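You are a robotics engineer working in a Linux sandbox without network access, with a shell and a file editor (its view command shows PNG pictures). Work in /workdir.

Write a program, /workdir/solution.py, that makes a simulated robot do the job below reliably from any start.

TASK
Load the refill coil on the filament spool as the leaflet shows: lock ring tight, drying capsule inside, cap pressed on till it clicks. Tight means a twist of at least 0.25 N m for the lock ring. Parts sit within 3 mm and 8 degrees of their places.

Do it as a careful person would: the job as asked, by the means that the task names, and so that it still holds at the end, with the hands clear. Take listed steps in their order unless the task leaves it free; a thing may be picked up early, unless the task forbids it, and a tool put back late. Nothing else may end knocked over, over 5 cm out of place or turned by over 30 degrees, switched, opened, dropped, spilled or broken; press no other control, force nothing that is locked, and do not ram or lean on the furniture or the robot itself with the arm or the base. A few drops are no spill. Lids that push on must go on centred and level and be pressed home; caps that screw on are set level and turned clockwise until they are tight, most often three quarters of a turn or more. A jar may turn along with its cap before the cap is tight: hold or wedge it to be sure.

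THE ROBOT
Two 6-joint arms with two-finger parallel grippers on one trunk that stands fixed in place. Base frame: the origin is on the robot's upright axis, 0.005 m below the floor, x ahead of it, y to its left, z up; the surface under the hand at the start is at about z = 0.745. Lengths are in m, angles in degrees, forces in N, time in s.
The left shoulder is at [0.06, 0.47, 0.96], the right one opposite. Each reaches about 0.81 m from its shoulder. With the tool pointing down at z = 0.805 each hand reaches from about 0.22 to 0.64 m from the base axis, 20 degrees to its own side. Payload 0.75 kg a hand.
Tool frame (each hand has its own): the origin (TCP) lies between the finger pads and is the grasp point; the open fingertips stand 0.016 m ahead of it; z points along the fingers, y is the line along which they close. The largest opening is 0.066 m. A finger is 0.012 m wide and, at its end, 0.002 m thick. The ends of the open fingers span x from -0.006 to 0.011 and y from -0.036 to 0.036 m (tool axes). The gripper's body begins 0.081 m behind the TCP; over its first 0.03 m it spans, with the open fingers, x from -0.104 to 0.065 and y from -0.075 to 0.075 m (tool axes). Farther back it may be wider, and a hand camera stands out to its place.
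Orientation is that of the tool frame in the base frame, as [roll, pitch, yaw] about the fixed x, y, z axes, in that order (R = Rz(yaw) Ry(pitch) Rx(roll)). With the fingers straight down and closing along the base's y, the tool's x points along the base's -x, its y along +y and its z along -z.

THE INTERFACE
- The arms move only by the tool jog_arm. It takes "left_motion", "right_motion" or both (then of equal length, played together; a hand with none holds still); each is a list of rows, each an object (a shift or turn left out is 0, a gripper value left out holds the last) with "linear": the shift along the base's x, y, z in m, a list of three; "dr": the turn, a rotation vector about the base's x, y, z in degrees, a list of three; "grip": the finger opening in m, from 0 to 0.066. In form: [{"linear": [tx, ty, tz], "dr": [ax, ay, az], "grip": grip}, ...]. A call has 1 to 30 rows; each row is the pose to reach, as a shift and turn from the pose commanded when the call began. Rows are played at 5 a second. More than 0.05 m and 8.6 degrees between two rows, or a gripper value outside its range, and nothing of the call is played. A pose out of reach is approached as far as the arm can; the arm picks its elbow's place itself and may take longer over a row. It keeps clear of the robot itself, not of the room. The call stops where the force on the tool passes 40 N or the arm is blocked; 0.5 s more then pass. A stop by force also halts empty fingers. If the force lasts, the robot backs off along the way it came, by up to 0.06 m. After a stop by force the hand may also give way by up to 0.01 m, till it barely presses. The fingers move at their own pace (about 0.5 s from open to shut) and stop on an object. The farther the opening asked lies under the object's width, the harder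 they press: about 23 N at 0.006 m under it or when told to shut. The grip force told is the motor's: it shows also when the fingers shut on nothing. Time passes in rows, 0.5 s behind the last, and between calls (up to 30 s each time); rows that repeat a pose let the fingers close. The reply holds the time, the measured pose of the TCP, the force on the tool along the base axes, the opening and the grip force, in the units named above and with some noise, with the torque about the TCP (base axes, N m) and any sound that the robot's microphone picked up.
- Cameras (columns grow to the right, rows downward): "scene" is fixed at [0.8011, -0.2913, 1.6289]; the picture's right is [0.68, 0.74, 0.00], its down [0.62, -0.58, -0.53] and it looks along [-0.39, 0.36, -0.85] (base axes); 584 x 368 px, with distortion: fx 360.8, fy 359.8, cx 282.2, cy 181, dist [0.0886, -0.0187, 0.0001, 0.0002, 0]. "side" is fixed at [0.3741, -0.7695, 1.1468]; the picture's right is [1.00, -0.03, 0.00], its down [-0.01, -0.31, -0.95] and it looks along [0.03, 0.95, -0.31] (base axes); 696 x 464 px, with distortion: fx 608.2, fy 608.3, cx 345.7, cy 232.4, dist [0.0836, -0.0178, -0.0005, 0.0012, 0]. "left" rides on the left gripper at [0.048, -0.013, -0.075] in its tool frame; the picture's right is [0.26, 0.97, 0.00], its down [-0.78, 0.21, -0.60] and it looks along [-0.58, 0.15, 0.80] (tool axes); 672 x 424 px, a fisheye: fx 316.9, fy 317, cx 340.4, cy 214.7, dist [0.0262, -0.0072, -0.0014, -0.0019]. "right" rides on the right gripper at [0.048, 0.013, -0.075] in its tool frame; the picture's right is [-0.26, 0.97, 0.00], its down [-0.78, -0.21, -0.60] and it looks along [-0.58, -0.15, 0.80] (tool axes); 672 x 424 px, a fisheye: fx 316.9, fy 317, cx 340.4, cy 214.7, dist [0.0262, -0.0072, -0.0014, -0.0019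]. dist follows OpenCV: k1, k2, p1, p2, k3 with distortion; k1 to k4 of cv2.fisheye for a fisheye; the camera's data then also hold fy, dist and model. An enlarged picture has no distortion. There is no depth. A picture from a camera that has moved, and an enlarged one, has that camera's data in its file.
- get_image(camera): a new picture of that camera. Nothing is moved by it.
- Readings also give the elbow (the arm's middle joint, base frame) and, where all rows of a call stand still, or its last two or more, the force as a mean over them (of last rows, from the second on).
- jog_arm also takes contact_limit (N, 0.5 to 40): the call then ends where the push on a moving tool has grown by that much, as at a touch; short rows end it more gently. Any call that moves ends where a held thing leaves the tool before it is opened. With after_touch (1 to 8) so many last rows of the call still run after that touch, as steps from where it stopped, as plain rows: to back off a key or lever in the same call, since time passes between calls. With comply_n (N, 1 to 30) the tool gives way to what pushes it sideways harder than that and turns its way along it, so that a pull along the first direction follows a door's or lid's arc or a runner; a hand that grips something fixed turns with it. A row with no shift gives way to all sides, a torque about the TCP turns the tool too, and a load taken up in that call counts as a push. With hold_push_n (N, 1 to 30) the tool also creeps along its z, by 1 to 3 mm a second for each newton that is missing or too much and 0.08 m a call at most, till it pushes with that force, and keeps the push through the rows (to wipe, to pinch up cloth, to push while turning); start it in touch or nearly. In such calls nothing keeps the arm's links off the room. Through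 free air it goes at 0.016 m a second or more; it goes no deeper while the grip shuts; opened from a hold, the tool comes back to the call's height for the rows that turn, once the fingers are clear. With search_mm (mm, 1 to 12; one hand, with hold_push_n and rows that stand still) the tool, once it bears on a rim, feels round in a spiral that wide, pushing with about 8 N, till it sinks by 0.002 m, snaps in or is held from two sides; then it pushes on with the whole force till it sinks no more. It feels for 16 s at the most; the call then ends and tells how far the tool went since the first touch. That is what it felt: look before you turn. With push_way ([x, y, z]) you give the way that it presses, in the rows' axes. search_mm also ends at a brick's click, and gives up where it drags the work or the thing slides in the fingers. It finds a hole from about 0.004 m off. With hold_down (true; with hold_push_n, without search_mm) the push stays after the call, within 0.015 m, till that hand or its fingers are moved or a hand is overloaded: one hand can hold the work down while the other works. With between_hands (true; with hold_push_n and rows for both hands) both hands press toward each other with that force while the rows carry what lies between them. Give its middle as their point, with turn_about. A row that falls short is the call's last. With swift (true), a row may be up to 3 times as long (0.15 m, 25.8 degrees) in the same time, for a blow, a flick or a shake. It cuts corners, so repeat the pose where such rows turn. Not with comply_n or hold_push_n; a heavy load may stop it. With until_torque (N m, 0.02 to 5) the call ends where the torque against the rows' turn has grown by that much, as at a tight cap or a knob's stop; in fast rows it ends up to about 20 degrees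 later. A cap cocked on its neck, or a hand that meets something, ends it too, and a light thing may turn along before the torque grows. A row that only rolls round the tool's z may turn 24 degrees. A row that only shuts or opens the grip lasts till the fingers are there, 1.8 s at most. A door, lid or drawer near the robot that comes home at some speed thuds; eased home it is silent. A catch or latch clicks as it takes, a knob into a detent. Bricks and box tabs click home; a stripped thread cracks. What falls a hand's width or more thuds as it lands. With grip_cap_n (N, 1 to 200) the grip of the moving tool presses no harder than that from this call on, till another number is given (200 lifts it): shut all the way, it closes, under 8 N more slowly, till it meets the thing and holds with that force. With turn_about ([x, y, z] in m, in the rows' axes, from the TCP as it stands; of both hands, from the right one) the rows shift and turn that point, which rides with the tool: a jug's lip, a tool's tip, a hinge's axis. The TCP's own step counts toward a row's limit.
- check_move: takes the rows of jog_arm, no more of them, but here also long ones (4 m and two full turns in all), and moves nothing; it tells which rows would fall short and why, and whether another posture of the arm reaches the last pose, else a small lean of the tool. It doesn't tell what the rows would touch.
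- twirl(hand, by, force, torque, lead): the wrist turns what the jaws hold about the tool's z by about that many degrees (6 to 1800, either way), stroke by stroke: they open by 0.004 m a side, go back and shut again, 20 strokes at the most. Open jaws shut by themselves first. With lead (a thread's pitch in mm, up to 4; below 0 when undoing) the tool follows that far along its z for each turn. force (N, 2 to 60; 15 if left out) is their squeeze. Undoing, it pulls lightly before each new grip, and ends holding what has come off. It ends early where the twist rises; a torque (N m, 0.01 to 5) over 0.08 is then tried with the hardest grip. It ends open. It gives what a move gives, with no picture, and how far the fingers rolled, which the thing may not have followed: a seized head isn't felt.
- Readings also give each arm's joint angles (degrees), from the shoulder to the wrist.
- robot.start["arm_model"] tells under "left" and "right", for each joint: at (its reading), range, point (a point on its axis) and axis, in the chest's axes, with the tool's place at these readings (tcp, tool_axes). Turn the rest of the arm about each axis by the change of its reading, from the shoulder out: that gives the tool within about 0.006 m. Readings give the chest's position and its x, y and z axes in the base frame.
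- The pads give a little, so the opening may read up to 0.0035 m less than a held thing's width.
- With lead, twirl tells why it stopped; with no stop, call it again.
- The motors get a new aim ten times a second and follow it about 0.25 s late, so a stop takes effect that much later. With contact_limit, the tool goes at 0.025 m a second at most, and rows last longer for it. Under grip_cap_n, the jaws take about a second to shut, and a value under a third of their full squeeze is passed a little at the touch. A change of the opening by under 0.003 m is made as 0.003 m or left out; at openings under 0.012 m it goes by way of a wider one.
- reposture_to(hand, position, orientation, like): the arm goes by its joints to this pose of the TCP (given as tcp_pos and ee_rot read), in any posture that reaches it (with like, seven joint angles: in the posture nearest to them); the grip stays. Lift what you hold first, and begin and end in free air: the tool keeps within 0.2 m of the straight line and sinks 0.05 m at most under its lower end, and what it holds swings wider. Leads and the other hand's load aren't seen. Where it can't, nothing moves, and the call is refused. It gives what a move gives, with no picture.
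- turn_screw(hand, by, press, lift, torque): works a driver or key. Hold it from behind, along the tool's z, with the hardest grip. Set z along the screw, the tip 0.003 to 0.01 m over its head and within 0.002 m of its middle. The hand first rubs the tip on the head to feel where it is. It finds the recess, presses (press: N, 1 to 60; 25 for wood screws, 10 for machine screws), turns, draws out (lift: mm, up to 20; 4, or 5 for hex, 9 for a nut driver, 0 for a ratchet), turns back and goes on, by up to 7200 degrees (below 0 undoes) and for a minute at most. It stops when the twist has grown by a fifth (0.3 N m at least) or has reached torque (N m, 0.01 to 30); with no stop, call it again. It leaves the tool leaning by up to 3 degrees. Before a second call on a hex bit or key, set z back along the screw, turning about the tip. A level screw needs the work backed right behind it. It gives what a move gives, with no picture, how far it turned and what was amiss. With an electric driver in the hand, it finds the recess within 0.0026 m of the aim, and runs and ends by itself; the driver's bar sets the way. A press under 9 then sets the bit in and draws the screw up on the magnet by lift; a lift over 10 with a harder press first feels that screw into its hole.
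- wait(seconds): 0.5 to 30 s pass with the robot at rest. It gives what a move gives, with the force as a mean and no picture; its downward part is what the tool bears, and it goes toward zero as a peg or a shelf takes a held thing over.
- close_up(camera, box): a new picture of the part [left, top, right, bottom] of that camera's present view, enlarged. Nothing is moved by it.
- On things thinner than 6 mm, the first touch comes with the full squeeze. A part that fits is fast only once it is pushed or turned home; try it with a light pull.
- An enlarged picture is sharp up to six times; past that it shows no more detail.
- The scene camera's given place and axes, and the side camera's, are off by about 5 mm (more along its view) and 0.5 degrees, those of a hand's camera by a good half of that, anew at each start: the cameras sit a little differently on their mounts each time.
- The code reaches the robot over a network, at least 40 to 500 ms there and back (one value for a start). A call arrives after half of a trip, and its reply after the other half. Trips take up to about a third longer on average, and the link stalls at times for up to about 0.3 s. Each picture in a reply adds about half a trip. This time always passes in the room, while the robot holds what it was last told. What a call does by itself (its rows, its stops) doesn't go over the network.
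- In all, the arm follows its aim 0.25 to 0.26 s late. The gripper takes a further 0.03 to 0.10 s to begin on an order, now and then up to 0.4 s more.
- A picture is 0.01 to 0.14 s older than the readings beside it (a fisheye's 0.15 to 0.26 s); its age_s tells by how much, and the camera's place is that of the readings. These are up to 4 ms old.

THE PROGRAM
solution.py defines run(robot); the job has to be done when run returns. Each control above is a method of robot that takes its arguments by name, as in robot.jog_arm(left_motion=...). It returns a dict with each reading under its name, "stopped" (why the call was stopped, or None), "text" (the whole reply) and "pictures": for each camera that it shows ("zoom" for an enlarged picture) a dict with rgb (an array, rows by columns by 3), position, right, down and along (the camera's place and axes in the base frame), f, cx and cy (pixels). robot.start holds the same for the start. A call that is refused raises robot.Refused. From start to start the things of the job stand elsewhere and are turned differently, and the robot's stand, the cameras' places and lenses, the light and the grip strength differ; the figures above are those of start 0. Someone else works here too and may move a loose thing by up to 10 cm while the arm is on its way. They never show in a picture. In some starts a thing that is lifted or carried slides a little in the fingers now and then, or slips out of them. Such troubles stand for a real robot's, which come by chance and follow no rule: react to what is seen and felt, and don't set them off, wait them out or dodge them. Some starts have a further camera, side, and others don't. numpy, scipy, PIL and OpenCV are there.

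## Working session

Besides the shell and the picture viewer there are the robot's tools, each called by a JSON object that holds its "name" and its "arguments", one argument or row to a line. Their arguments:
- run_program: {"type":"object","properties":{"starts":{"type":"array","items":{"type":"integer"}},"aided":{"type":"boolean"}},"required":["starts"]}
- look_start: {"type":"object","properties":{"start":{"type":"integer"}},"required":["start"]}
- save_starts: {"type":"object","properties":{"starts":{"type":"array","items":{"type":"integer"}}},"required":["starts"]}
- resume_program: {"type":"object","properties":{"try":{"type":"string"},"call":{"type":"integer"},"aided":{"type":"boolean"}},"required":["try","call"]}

Start 0 reads:
time: 0.0
left_tcp_pos: [0.2991, 0.1881, 1.08]
left_ee_rot: [179.3, -0.7, 179.9]
left_force: [-0.7, 0.4, 0.8]
left_ft_torque: [0.0, -0.04, -0.02]
left_grip_width: 0.066
left_finger_force: 0.0
left_joint angles: [49.6, 2.7, 0.0, 82.9, 0.1, 95.4, 49.4]
left_elbow: [0.108, 0.4142, 1.257]
right_tcp_pos: [0.3324, -0.1162, 1.0087]
right_ee_rot: [-179.3, -0.6, -179.7]
right_force: [0.0, -0.3, -0.2]
right_ft_torque: [0.02, -0.04, 0.01]
right_grip_width: 0.066
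right_finger_force: 0.0
right_joint angles: [52.4, 18.2, 0.0, 75.2, 0.1, 87.6, 52.1]
right_elbow: [0.152, -0.3511, 1.2261]
chest position: [-0.0001, -0.0001, 0.9601]
chest axes: [[1.0, 0.0, 0.0], [0.0, 1.0, 0.0], [0.0, 0.0, 1.0]]
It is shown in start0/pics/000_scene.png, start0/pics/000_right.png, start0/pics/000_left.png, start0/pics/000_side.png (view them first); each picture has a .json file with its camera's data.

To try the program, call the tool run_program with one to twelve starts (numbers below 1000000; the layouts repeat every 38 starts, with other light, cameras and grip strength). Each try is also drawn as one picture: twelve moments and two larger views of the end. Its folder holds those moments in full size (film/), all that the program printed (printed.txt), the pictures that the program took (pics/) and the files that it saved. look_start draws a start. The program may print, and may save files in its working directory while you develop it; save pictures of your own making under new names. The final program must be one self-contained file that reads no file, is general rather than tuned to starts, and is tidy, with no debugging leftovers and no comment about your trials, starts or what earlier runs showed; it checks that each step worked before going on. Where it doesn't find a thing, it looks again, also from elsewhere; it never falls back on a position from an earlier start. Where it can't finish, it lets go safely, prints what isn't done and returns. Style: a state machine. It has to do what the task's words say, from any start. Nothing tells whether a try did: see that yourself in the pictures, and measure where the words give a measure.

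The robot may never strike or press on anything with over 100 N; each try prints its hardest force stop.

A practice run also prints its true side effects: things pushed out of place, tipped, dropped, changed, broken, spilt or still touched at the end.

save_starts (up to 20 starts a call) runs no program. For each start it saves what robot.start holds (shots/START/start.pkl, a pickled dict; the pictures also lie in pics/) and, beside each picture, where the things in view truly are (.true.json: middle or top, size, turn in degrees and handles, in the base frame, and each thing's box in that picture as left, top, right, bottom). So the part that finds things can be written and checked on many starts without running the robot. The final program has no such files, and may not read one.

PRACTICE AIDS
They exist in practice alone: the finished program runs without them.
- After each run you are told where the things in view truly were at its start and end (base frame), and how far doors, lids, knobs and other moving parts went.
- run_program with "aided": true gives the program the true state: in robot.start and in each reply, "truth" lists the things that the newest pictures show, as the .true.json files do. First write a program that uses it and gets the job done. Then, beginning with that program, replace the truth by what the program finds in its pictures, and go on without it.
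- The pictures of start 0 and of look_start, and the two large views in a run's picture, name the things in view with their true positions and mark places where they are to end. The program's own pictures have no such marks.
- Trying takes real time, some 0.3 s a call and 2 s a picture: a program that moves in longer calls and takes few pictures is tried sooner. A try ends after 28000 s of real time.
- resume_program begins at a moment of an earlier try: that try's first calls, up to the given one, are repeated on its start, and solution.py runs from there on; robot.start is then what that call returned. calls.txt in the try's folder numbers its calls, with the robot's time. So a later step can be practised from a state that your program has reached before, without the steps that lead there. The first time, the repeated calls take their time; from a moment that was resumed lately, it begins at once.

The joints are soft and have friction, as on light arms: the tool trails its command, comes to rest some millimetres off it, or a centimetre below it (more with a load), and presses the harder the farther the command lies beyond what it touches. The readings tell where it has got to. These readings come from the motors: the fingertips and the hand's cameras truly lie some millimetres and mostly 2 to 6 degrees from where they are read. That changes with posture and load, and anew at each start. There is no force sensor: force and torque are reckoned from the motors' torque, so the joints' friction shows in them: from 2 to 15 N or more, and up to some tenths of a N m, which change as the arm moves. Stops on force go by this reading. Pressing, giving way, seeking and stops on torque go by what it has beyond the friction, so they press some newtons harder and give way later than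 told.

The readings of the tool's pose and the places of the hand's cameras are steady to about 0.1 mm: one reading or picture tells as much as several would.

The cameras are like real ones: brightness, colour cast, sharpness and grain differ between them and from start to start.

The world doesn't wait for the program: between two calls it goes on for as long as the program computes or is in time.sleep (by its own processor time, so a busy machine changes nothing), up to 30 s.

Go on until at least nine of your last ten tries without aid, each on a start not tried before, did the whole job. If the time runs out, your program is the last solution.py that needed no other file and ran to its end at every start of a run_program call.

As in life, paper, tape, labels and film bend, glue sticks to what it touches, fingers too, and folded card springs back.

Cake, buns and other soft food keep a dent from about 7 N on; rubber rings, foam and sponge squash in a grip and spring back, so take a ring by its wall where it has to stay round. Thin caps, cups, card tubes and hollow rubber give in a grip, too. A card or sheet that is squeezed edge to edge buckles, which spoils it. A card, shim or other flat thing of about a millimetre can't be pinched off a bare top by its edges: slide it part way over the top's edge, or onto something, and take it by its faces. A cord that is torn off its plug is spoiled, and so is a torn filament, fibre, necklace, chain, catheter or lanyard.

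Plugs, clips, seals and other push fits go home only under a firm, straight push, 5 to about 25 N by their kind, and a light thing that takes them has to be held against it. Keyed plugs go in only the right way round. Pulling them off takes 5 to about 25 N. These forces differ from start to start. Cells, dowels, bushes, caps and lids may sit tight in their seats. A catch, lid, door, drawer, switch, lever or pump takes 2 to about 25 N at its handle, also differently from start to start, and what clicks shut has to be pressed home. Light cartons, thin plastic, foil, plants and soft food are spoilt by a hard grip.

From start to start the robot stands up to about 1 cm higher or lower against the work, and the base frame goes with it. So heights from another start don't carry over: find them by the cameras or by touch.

```bash
cd /workdir && ls -laR . | head -50 && cat start0/pics/*.json; nproc; free -g; python3 --version
```

```text
.:
total 16
drwxr-xr-x  4 agent agent 4096 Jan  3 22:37 .
drwxr-xr-x 22 root  root  4096 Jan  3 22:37 ..
drwxr-xr-x  2 agent agent 4096 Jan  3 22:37 pics
drwxr-xr-x  3 agent agent 4096 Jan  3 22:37 start0

./pics:
total 8
drwxr-xr-x 2 agent agent 4096 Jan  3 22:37 .
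drwxr-xr-x 4 agent agent 4096 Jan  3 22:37 ..

./start0:
total 12
drwxr-xr-x 3 agent agent 4096 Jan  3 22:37 .
drwxr-xr-x 4 agent agent 4096 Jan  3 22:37 ..
drwxr-xr-x 2 agent agent 4096 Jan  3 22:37 pics

./start0/pics:
total 1620
drwxr-xr-x 2 agent agent   4096 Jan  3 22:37 .
drwxr-xr-x 3 agent agent   4096 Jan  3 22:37 ..
-rw-r--r-- 1 agent agent    275 Jan  1  1970 000_left.json
-rw-r--r-- 1 agent agent 357926 Jan  1  1970 000_left.png
-rw-r--r-- 1 agent agent    276 Jan  1  1970 000_right.json
-rw-r--r-- 1 agent agent 386964 Jan  1  1970 000_right.png
-rw-r--r-- 1 agent agent    276 Jan  1  1970 000_scene.json
-rw-r--r-- 1 agent agent 326148 Jan  1  1970 000_scene.png
-rw-r--r-- 1 agent agent    277 Jan  1  1970 000_side.json
-rw-r--r-- 1 agent agent 554309 Jan  1  1970 000_side.png
{"position": [0.2516, 0.1746, 1.1541], "right": [-0.254, 0.9671, 0.0149], "down": [0.7832, 0.1967, 0.5898], "along": [0.5675, 0.1615, -0.8074], "f": 316.9, "cx": 340.4, "cy": 214.7, "fy": 317.0, "dist": [0.0262, -0.0072, -0.0014, -0.0019], "model": "fisheye", "age_s": 0.207}{"position": [0.2847, -0.1033, 1.0833], "right": [0.251, 0.9678, -0.0147], "down": [0.7826, -0.1941, 0.5915], "along": [0.5696, -0.16, -0.8062], "f": 316.9, "cx": 340.4, "cy": 214.7, "fy": 317.0, "dist": [0.0262, -0.0072, -0.0014, -0.0019], "model": "fisheye", "age_s": 0.214}{"position": [0.8011, -0.2913, 1.6289], "right": [0.6773, 0.7357, 0.0], "down": [0.6248, -0.5753, -0.5279], "along": [-0.3884, 0.3575, -0.8493], "f": 360.8, "cx": 282.2, "cy": 181.0, "fy": 359.8, "dist": [0.0886, -0.0187, 0.0001, 0.0002, 0], "model": "radial", "age_s": 0.105}{"position": [0.3741, -0.7695, 1.1468], "right": [0.9994, -0.0345, 0.0], "down": [-0.0107, -0.311, -0.9504], "along": [0.0328, 0.9498, -0.3112], "f": 608.2, "cx": 345.7, "cy":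 232.4, "fy": 608.3, "dist": [0.0836, -0.0178, -0.0005, 0.0012, 0], "model": "radial", "age_s": 0.069}2
               total        used        free      shared  buff/cache   available
Mem:               3           0           3           0           0           3
Swap:              0           0           0
Python 3.13.15
```

View /workdir/start0/pics/000_scene.png

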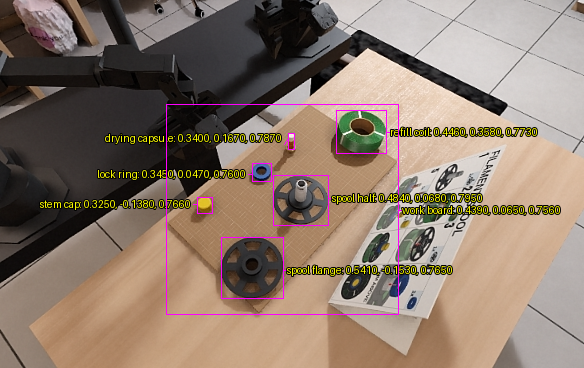

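View /workdir/start0/pics/000_right.png

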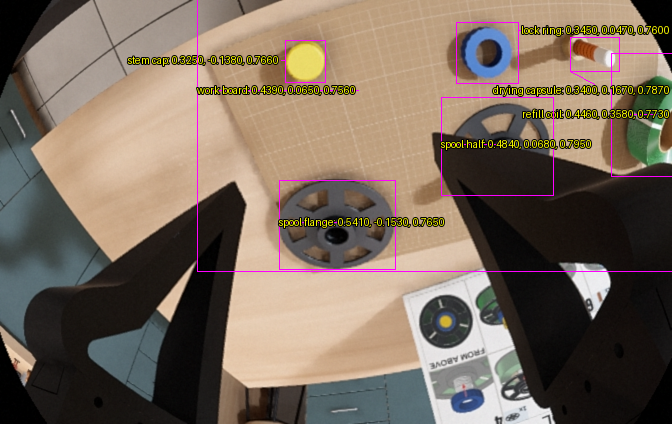

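View /workdir/start0/pics/000_left.png

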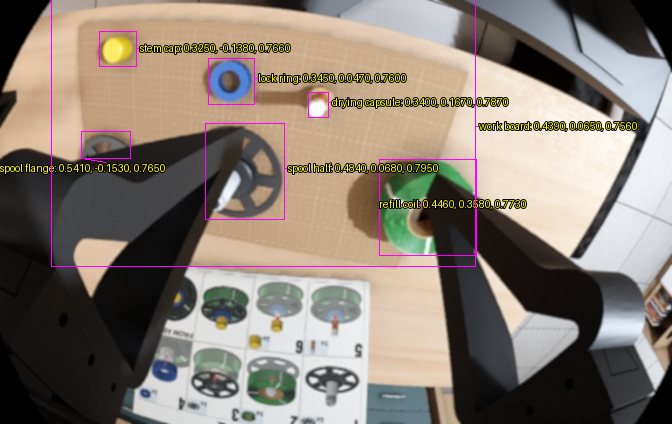

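View /workdir/start0/pics/000_side.png

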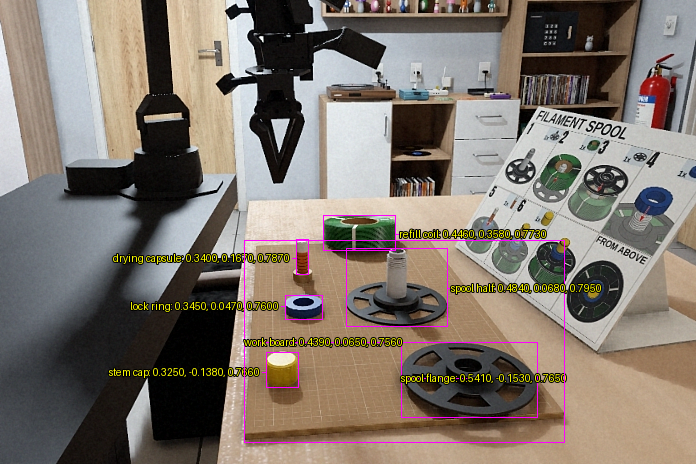

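{"name": "save_starts", "arguments": {
  "starts": [0,1,2,3,4,5,6,7,8,9,10,11,12,13,14,15,16,17,18,19]
}}

```text
shots/0: start.pkl, pics/000_scene.true.json, pics/000_right.true.json, pics/000_left.true.json, pics/000_side.true.json
shots/1: start.pkl, pics/000_scene.true.json, pics/000_right.true.json, pics/000_left.true.json, pics/000_side.true.json
shots/2: start.pkl, pics/000_scene.true.json, pics/000_right.true.json, pics/000_left.true.json, pics/000_side.true.json
shots/3: start.pkl, pics/000_scene.true.json, pics/000_right.true.json, pics/000_left.true.json, pics/000_side.true.json
shots/4: start.pkl, pics/000_scene.true.json, pics/000_right.true.json, pics/000_left.true.json, pics/000_side.true.json
shots/5: start.pkl, pics/000_scene.true.json, pics/000_right.true.json, pics/000_left.true.json, pics/000_side.true.json
shots/6: start.pkl, pics/000_scene.true.json, pics/000_right.true.json, pics/000_left.true.json, pics/000_side.true.json
shots/7: start.pkl, pics/000_scene.true.json, pics/000_right.true.json, pics/000_left.true.json, pics/000_side.true.json
shots/8: start.pkl, pics/000_scene.true.json, pics/000_right.true.json, pics/000_left.true.json, pics/000_side.true.json
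shots/9: start.pkl, pics/000_scene.true.json, pics/000_right.true.json, pics/000_left.true.json, pics/000_side.true.json
shots/10: start.pkl, pics/000_scene.true.json, pics/000_right.true.json, pics/000_left.true.json, pics/000_side.true.json
shots/11: start.pkl, pics/000_scene.true.json, pics/000_right.true.json, pics/000_left.true.json, pics/000_side.true.json
shots/12: start.pkl, pics/000_scene.true.json, pics/000_right.true.json, pics/000_left.true.json, pics/000_side.true.json
shots/13: start.pkl, pics/000_scene.true.json, pics/000_right.true.json, pics/000_left.true.json, pics/000_side.true.json
shots/14: start.pkl, pics/000_scene.true.json, pics/000_right.true.json, pics/000_left.true.json, pics/000_side.true.json
shots/15: start.pkl, pics/000_scene.true.json, pics/000_right.true.json, pics/000_left.true.json, pics/000_side.true.json
shots/16: start.pkl, pics/000_scene.true.json, pics/000_right.true.json, pics/000_left.true.json, pics/000_side.true.json
shots/17: start.pkl, pics/000_scene.true.json, pics/000_right.true.json, pics/000_left.true.json, pics/000_side.true.json
shots/18: start.pkl, pics/000_scene.true.json, pics/000_right.true.json, pics/000_left.true.json, pics/000_side.true.json
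shots/19: start.pkl, pics/000_scene.true.json, pics/000_right.true.json, pics/000_left.true.json, pics/000_side.true.json
```

{"name": "save_starts", "arguments": {
  "starts": [20,21,22,23,24,25,26,27]
}}

```text
shots/20: start.pkl, pics/000_scene.true.json, pics/000_right.true.json, pics/000_left.true.json, pics/000_side.true.json
shots/21: start.pkl, pics/000_scene.true.json, pics/000_right.true.json, pics/000_left.true.json, pics/000_side.true.json
shots/22: start.pkl, pics/000_scene.true.json, pics/000_right.true.json, pics/000_left.true.json, pics/000_side.true.json
shots/23: start.pkl, pics/000_scene.true.json, pics/000_right.true.json, pics/000_left.true.json, pics/000_side.true.json
shots/24: start.pkl, pics/000_scene.true.json, pics/000_right.true.json, pics/000_left.true.json, pics/000_side.true.json
shots/25: start.pkl, pics/000_scene.true.json, pics/000_right.true.json, pics/000_left.true.json, pics/000_side.true.json
shots/26: start.pkl, pics/000_scene.true.json, pics/000_right.true.json, pics/000_left.true.json, pics/000_side.true.json
shots/27: start.pkl, pics/000_scene.true.json, pics/000_right.true.json, pics/000_left.true.json, pics/000_side.true.json
```

```bash
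cd /workdir && ls shots/0 shots/0/pics; cat shots/0/pics/000_scene.true.json; echo; python3 -c "
import pickle
d=pickle.load(open('shots/0/start.pkl','rb'))
for k,v in d.items():
    if k=='pictures':
        for c,p in v.items(): print(c,{a:(b if a!='rgb' else b.shape) for a,b in p.items()})
    else: print(k,':',v)
"; pip list 2>/dev/null
```

```text
shots/0:
pics
start.pkl

shots/0/pics:
000_left.json
000_left.png
000_left.true.json
000_right.json
000_right.png
000_right.true.json
000_scene.json
000_scene.png
000_scene.true.json
000_side.json
000_side.png
000_side.true.json
{"time_s": 0.0, "things": [{"name": "refill coil", "centre": [0.446, 0.358, 0.773], "size": [0.141, 0.139, 0.041], "yaw": -12.0, "tilt": 7, "foot_top_z": [0.743, 0.804], "box": [336, 110, 386, 153]}, {"name": "spool flange", "centre": [0.541, -0.153, 0.765], "size": [0.152, 0.15, 0.024], "yaw": -71.0, "tilt": 0, "foot_top_z": [0.753, 0.777], "box": [221, 237, 283, 298]}, {"name": "drying capsule", "centre": [0.34, 0.167, 0.787], "size": [0.018, 0.018, 0.068], "yaw": -85.0, "tilt": 0, "foot_top_z": [0.753, 0.821], "box": [288, 133, 294, 149]}, {"name": "lock ring", "centre": [0.345, 0.047, 0.76], "size": [0.054, 0.054, 0.014], "yaw": -85.0, "tilt": 0, "foot_top_z": [0.753, 0.767], "box": [252, 163, 271, 181]}, {"name": "stem cap", "centre": [0.325, -0.138, 0.766], "size": [0.036, 0.036, 0.027], "yaw": -12.0, "tilt": 0, "foot_top_z": [0.753, 0.78], "box": [197, 197, 212, 213]}, {"name": "work board", "centre": [0.439, 0.065, 0.756], "size": [0.58, 0.34, 0.022], "yaw": -85.0, "tilt": 0, "foot_top_z": [0.745, 0.767], "box": [166, 104, 398, 314]}, {"name": "spool half", "centre": [0.484, 0.068, 0.795], "size": [0.152, 0.15, 0.084], "yaw": -85.0, "tilt": 0, "foot_top_z": [0.753, 0.837], "box": [273, 175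, 328, 225]}]}
stopped : None
text : time: 0.0
left_tcp_pos: [0.2991, 0.1881, 1.08]
left_ee_rot: [179.3, -0.7, 179.9]
left_force: [-0.7, 0.4, 0.8]
left_ft_torque: [0.0, -0.04, -0.02]
left_grip_width: 0.066
left_finger_force: 0.0
left_joint angles: [49.6, 2.7, 0.0, 82.9, 0.1, 95.4, 49.4]
left_elbow: [0.108, 0.4142, 1.257]
right_tcp_pos: [0.3324, -0.1162, 1.0087]
right_ee_rot: [-179.3, -0.6, -179.7]
right_force: [0.0, -0.3, -0.2]
right_ft_torque: [0.02, -0.04, 0.01]
right_grip_width: 0.066
right_finger_force: 0.0
right_joint angles: [52.4, 18.2, 0.0, 75.2, 0.1, 87.6, 52.1]
right_elbow: [0.152, -0.3511, 1.2261]
chest position: [-0.0001, -0.0001, 0.9601]
chest axes: [[1.0, 0.0, 0.0], [0.0, 1.0, 0.0], [0.0, 0.0, 1.0]]
time : 0.0
left_tcp_pos : [0.2991, 0.1881, 1.08]
left_ee_rot : [179.3, -0.7, 179.9]
left_force : [-0.7, 0.4, 0.8]
left_ft_torque : [0.0, -0.04, -0.02]
left_grip_width : 0.066
left_finger_force : 0.0
left_joint angles : [49.6, 2.7, 0.0, 82.9, 0.1, 95.4, 49.4]
left_elbow : [0.108, 0.4142, 1.257]
right_tcp_pos : [0.3324, -0.1162, 1.0087]
right_ee_rot : [-179.3, -0.6, -179.7]
right_force : [0.0, -0.3, -0.2]
right_ft_torque : [0.02, -0.04, 0.01]
right_grip_width : 0.066
right_finger_force : 0.0
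right_joint angles : [52.4, 18.2, 0.0, 75.2, 0.1, 87.6, 52.1]
right_elbow : [0.152, -0.3511, 1.2261]
chest position : [-0.0001, -0.0001, 0.9601]
chest axes : [[1.0, 0.0, 0.0], [0.0, 1.0, 0.0], [0.0, 0.0, 1.0]]
scene {'position': array([ 0.8011, -0.2913,  1.6289]), 'right': array([0.6773, 0.7357, 0.    ]), 'down': array([ 0.6248, -0.5753, -0.5279]), 'along': array([-0.3884,  0.3575, -0.8493]), 'f': 360.8, 'cx': 282.2, 'cy': 181.0, 'fy': 359.8, 'dist': array([ 0.0886, -0.0187,  0.0001,  0.0002,  0.    ]), 'model': 'radial', 'age_s': 0.105, 'rgb': (368, 584, 3)}
right {'position': array([ 0.2847, -0.1033,  1.0833]), 'right': array([ 0.251 ,  0.9678, -0.0147]), 'down': array([ 0.7826, -0.1941,  0.5915]), 'along': array([ 0.5696, -0.16  , -0.8062]), 'f': 316.9, 'cx': 340.4, 'cy': 214.7, 'fy': 317.0, 'dist': array([ 0.0262, -0.0072, -0.0014, -0.0019]), 'model': 'fisheye', 'age_s': 0.214, 'rgb': (424, 672, 3)}
left {'position': array([0.2516, 0.1746, 1.1541]), 'right': array([-0.254 ,  0.9671,  0.0149]), 'down': array([0.7832, 0.1967, 0.5898]), 'along': array([ 0.5675,  0.1615, -0.8074]), 'f': 316.9, 'cx': 340.4, 'cy': 214.7, 'fy': 317.0, 'dist': array([ 0.0262, -0.0072, -0.0014, -0.0019]), 'model': 'fisheye', 'age_s': 0.207, 'rgb': (424, 672, 3)}
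side {'position': array([ 0.3741, -0.7695,  1.1468]), 'right': array([ 0.9994, -0.0345,  0.    ]), 'down': array([-0.0107, -0.311 , -0.9504]), 'along': array([ 0.0328,  0.9498, -0.3112]), 'f': 608.2, 'cx': 345.7, 'cy': 232.4, 'fy': 608.3, 'dist': array([ 0.0836, -0.0178, -0.0005,  0.0012,  0.    ]), 'model': 'radial', 'age_s': 0.069, 'rgb': (464, 696, 3)}
arm_model : {'left': {'at': [49.62, 2.74, 0.0, 82.88, 0.11, 95.39, 49.45], 'range': [[-175.0, 175.0], [-104.0, 70.0], [0.0, 0.0], [2.0, 178.0], [-175.0, 175.0], [-105.0, 126.0], [-175.0, 175.0]], 'point': [[0.06, 0.47, -0.048], [0.06, 0.47, 0.0], [0.06, 0.47, 0.0], [0.1078, 0.4138, 0.2968], [0.237, 0.2619, 0.3121], [0.3016, 0.1859, 0.3197], [0.3002, 0.1872, 0.215]], 'axis': [[0.0, 0.0, -1.0], [0.7618, 0.6478, 0.0], [0.0, 0.0, 0.0], [0.7618, 0.6478, 0.0], [-0.6459, 0.7596, -0.0764], [0.7619, 0.6477, -0.002], [0.0129, -0.0121, 0.9998]], 'slides': [False, False, False, False, False, False, False], 'tcp': [0.2991, 0.1883, 0.12], 'tool_axes': [[-0.9999, 0.0024, 0.0121], [0.0025, 0.9999, 0.0121], [-0.0121, 0.0121, -0.9999]]}, 'right': {'at': [52.38, 18.23, 0.0, 75.16, 0.06, 87.58, 52.08], 'range': [[-175.0, 175.0], [-104.0, 70.0], [0.0, 0.0], [2.0, 178.0], [-175.0, 175.0], [-105.0, 126.0], [-175.0, 175.0]], 'point': [[0.06, -0.47, -0.0481], [0.06, -0.47, 0.0], [0.06, -0.47, 0.0], [0.1518, -0.3509, 0.2663], [0.2737, -0.1927, 0.2545], [0.3346, -0.1137, 0.2486], [0.3334, -0.115, 0.1439]], 'axis': [[0.0, 0.0, 1.0], [-0.7921, 0.6104, 0.0], [0.0, 0.0, 0.0], [-0.7921, 0.6104, 0.0], [0.6094, 0.7907, -0.059], [-0.792, 0.6105, 0.0011], [-0.0111, -0.0127, -0.9999]], 'slides': [False, False, False, False, False, False, False], 'tcp': [0.3325, -0.1162, 0.0489], 'tool_axes': [[-0.9999, -0.0044, 0.0104], [-0.0045, 0.9999, -0.0126], [-0.0103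, -0.0127, -0.9999]]}}
```

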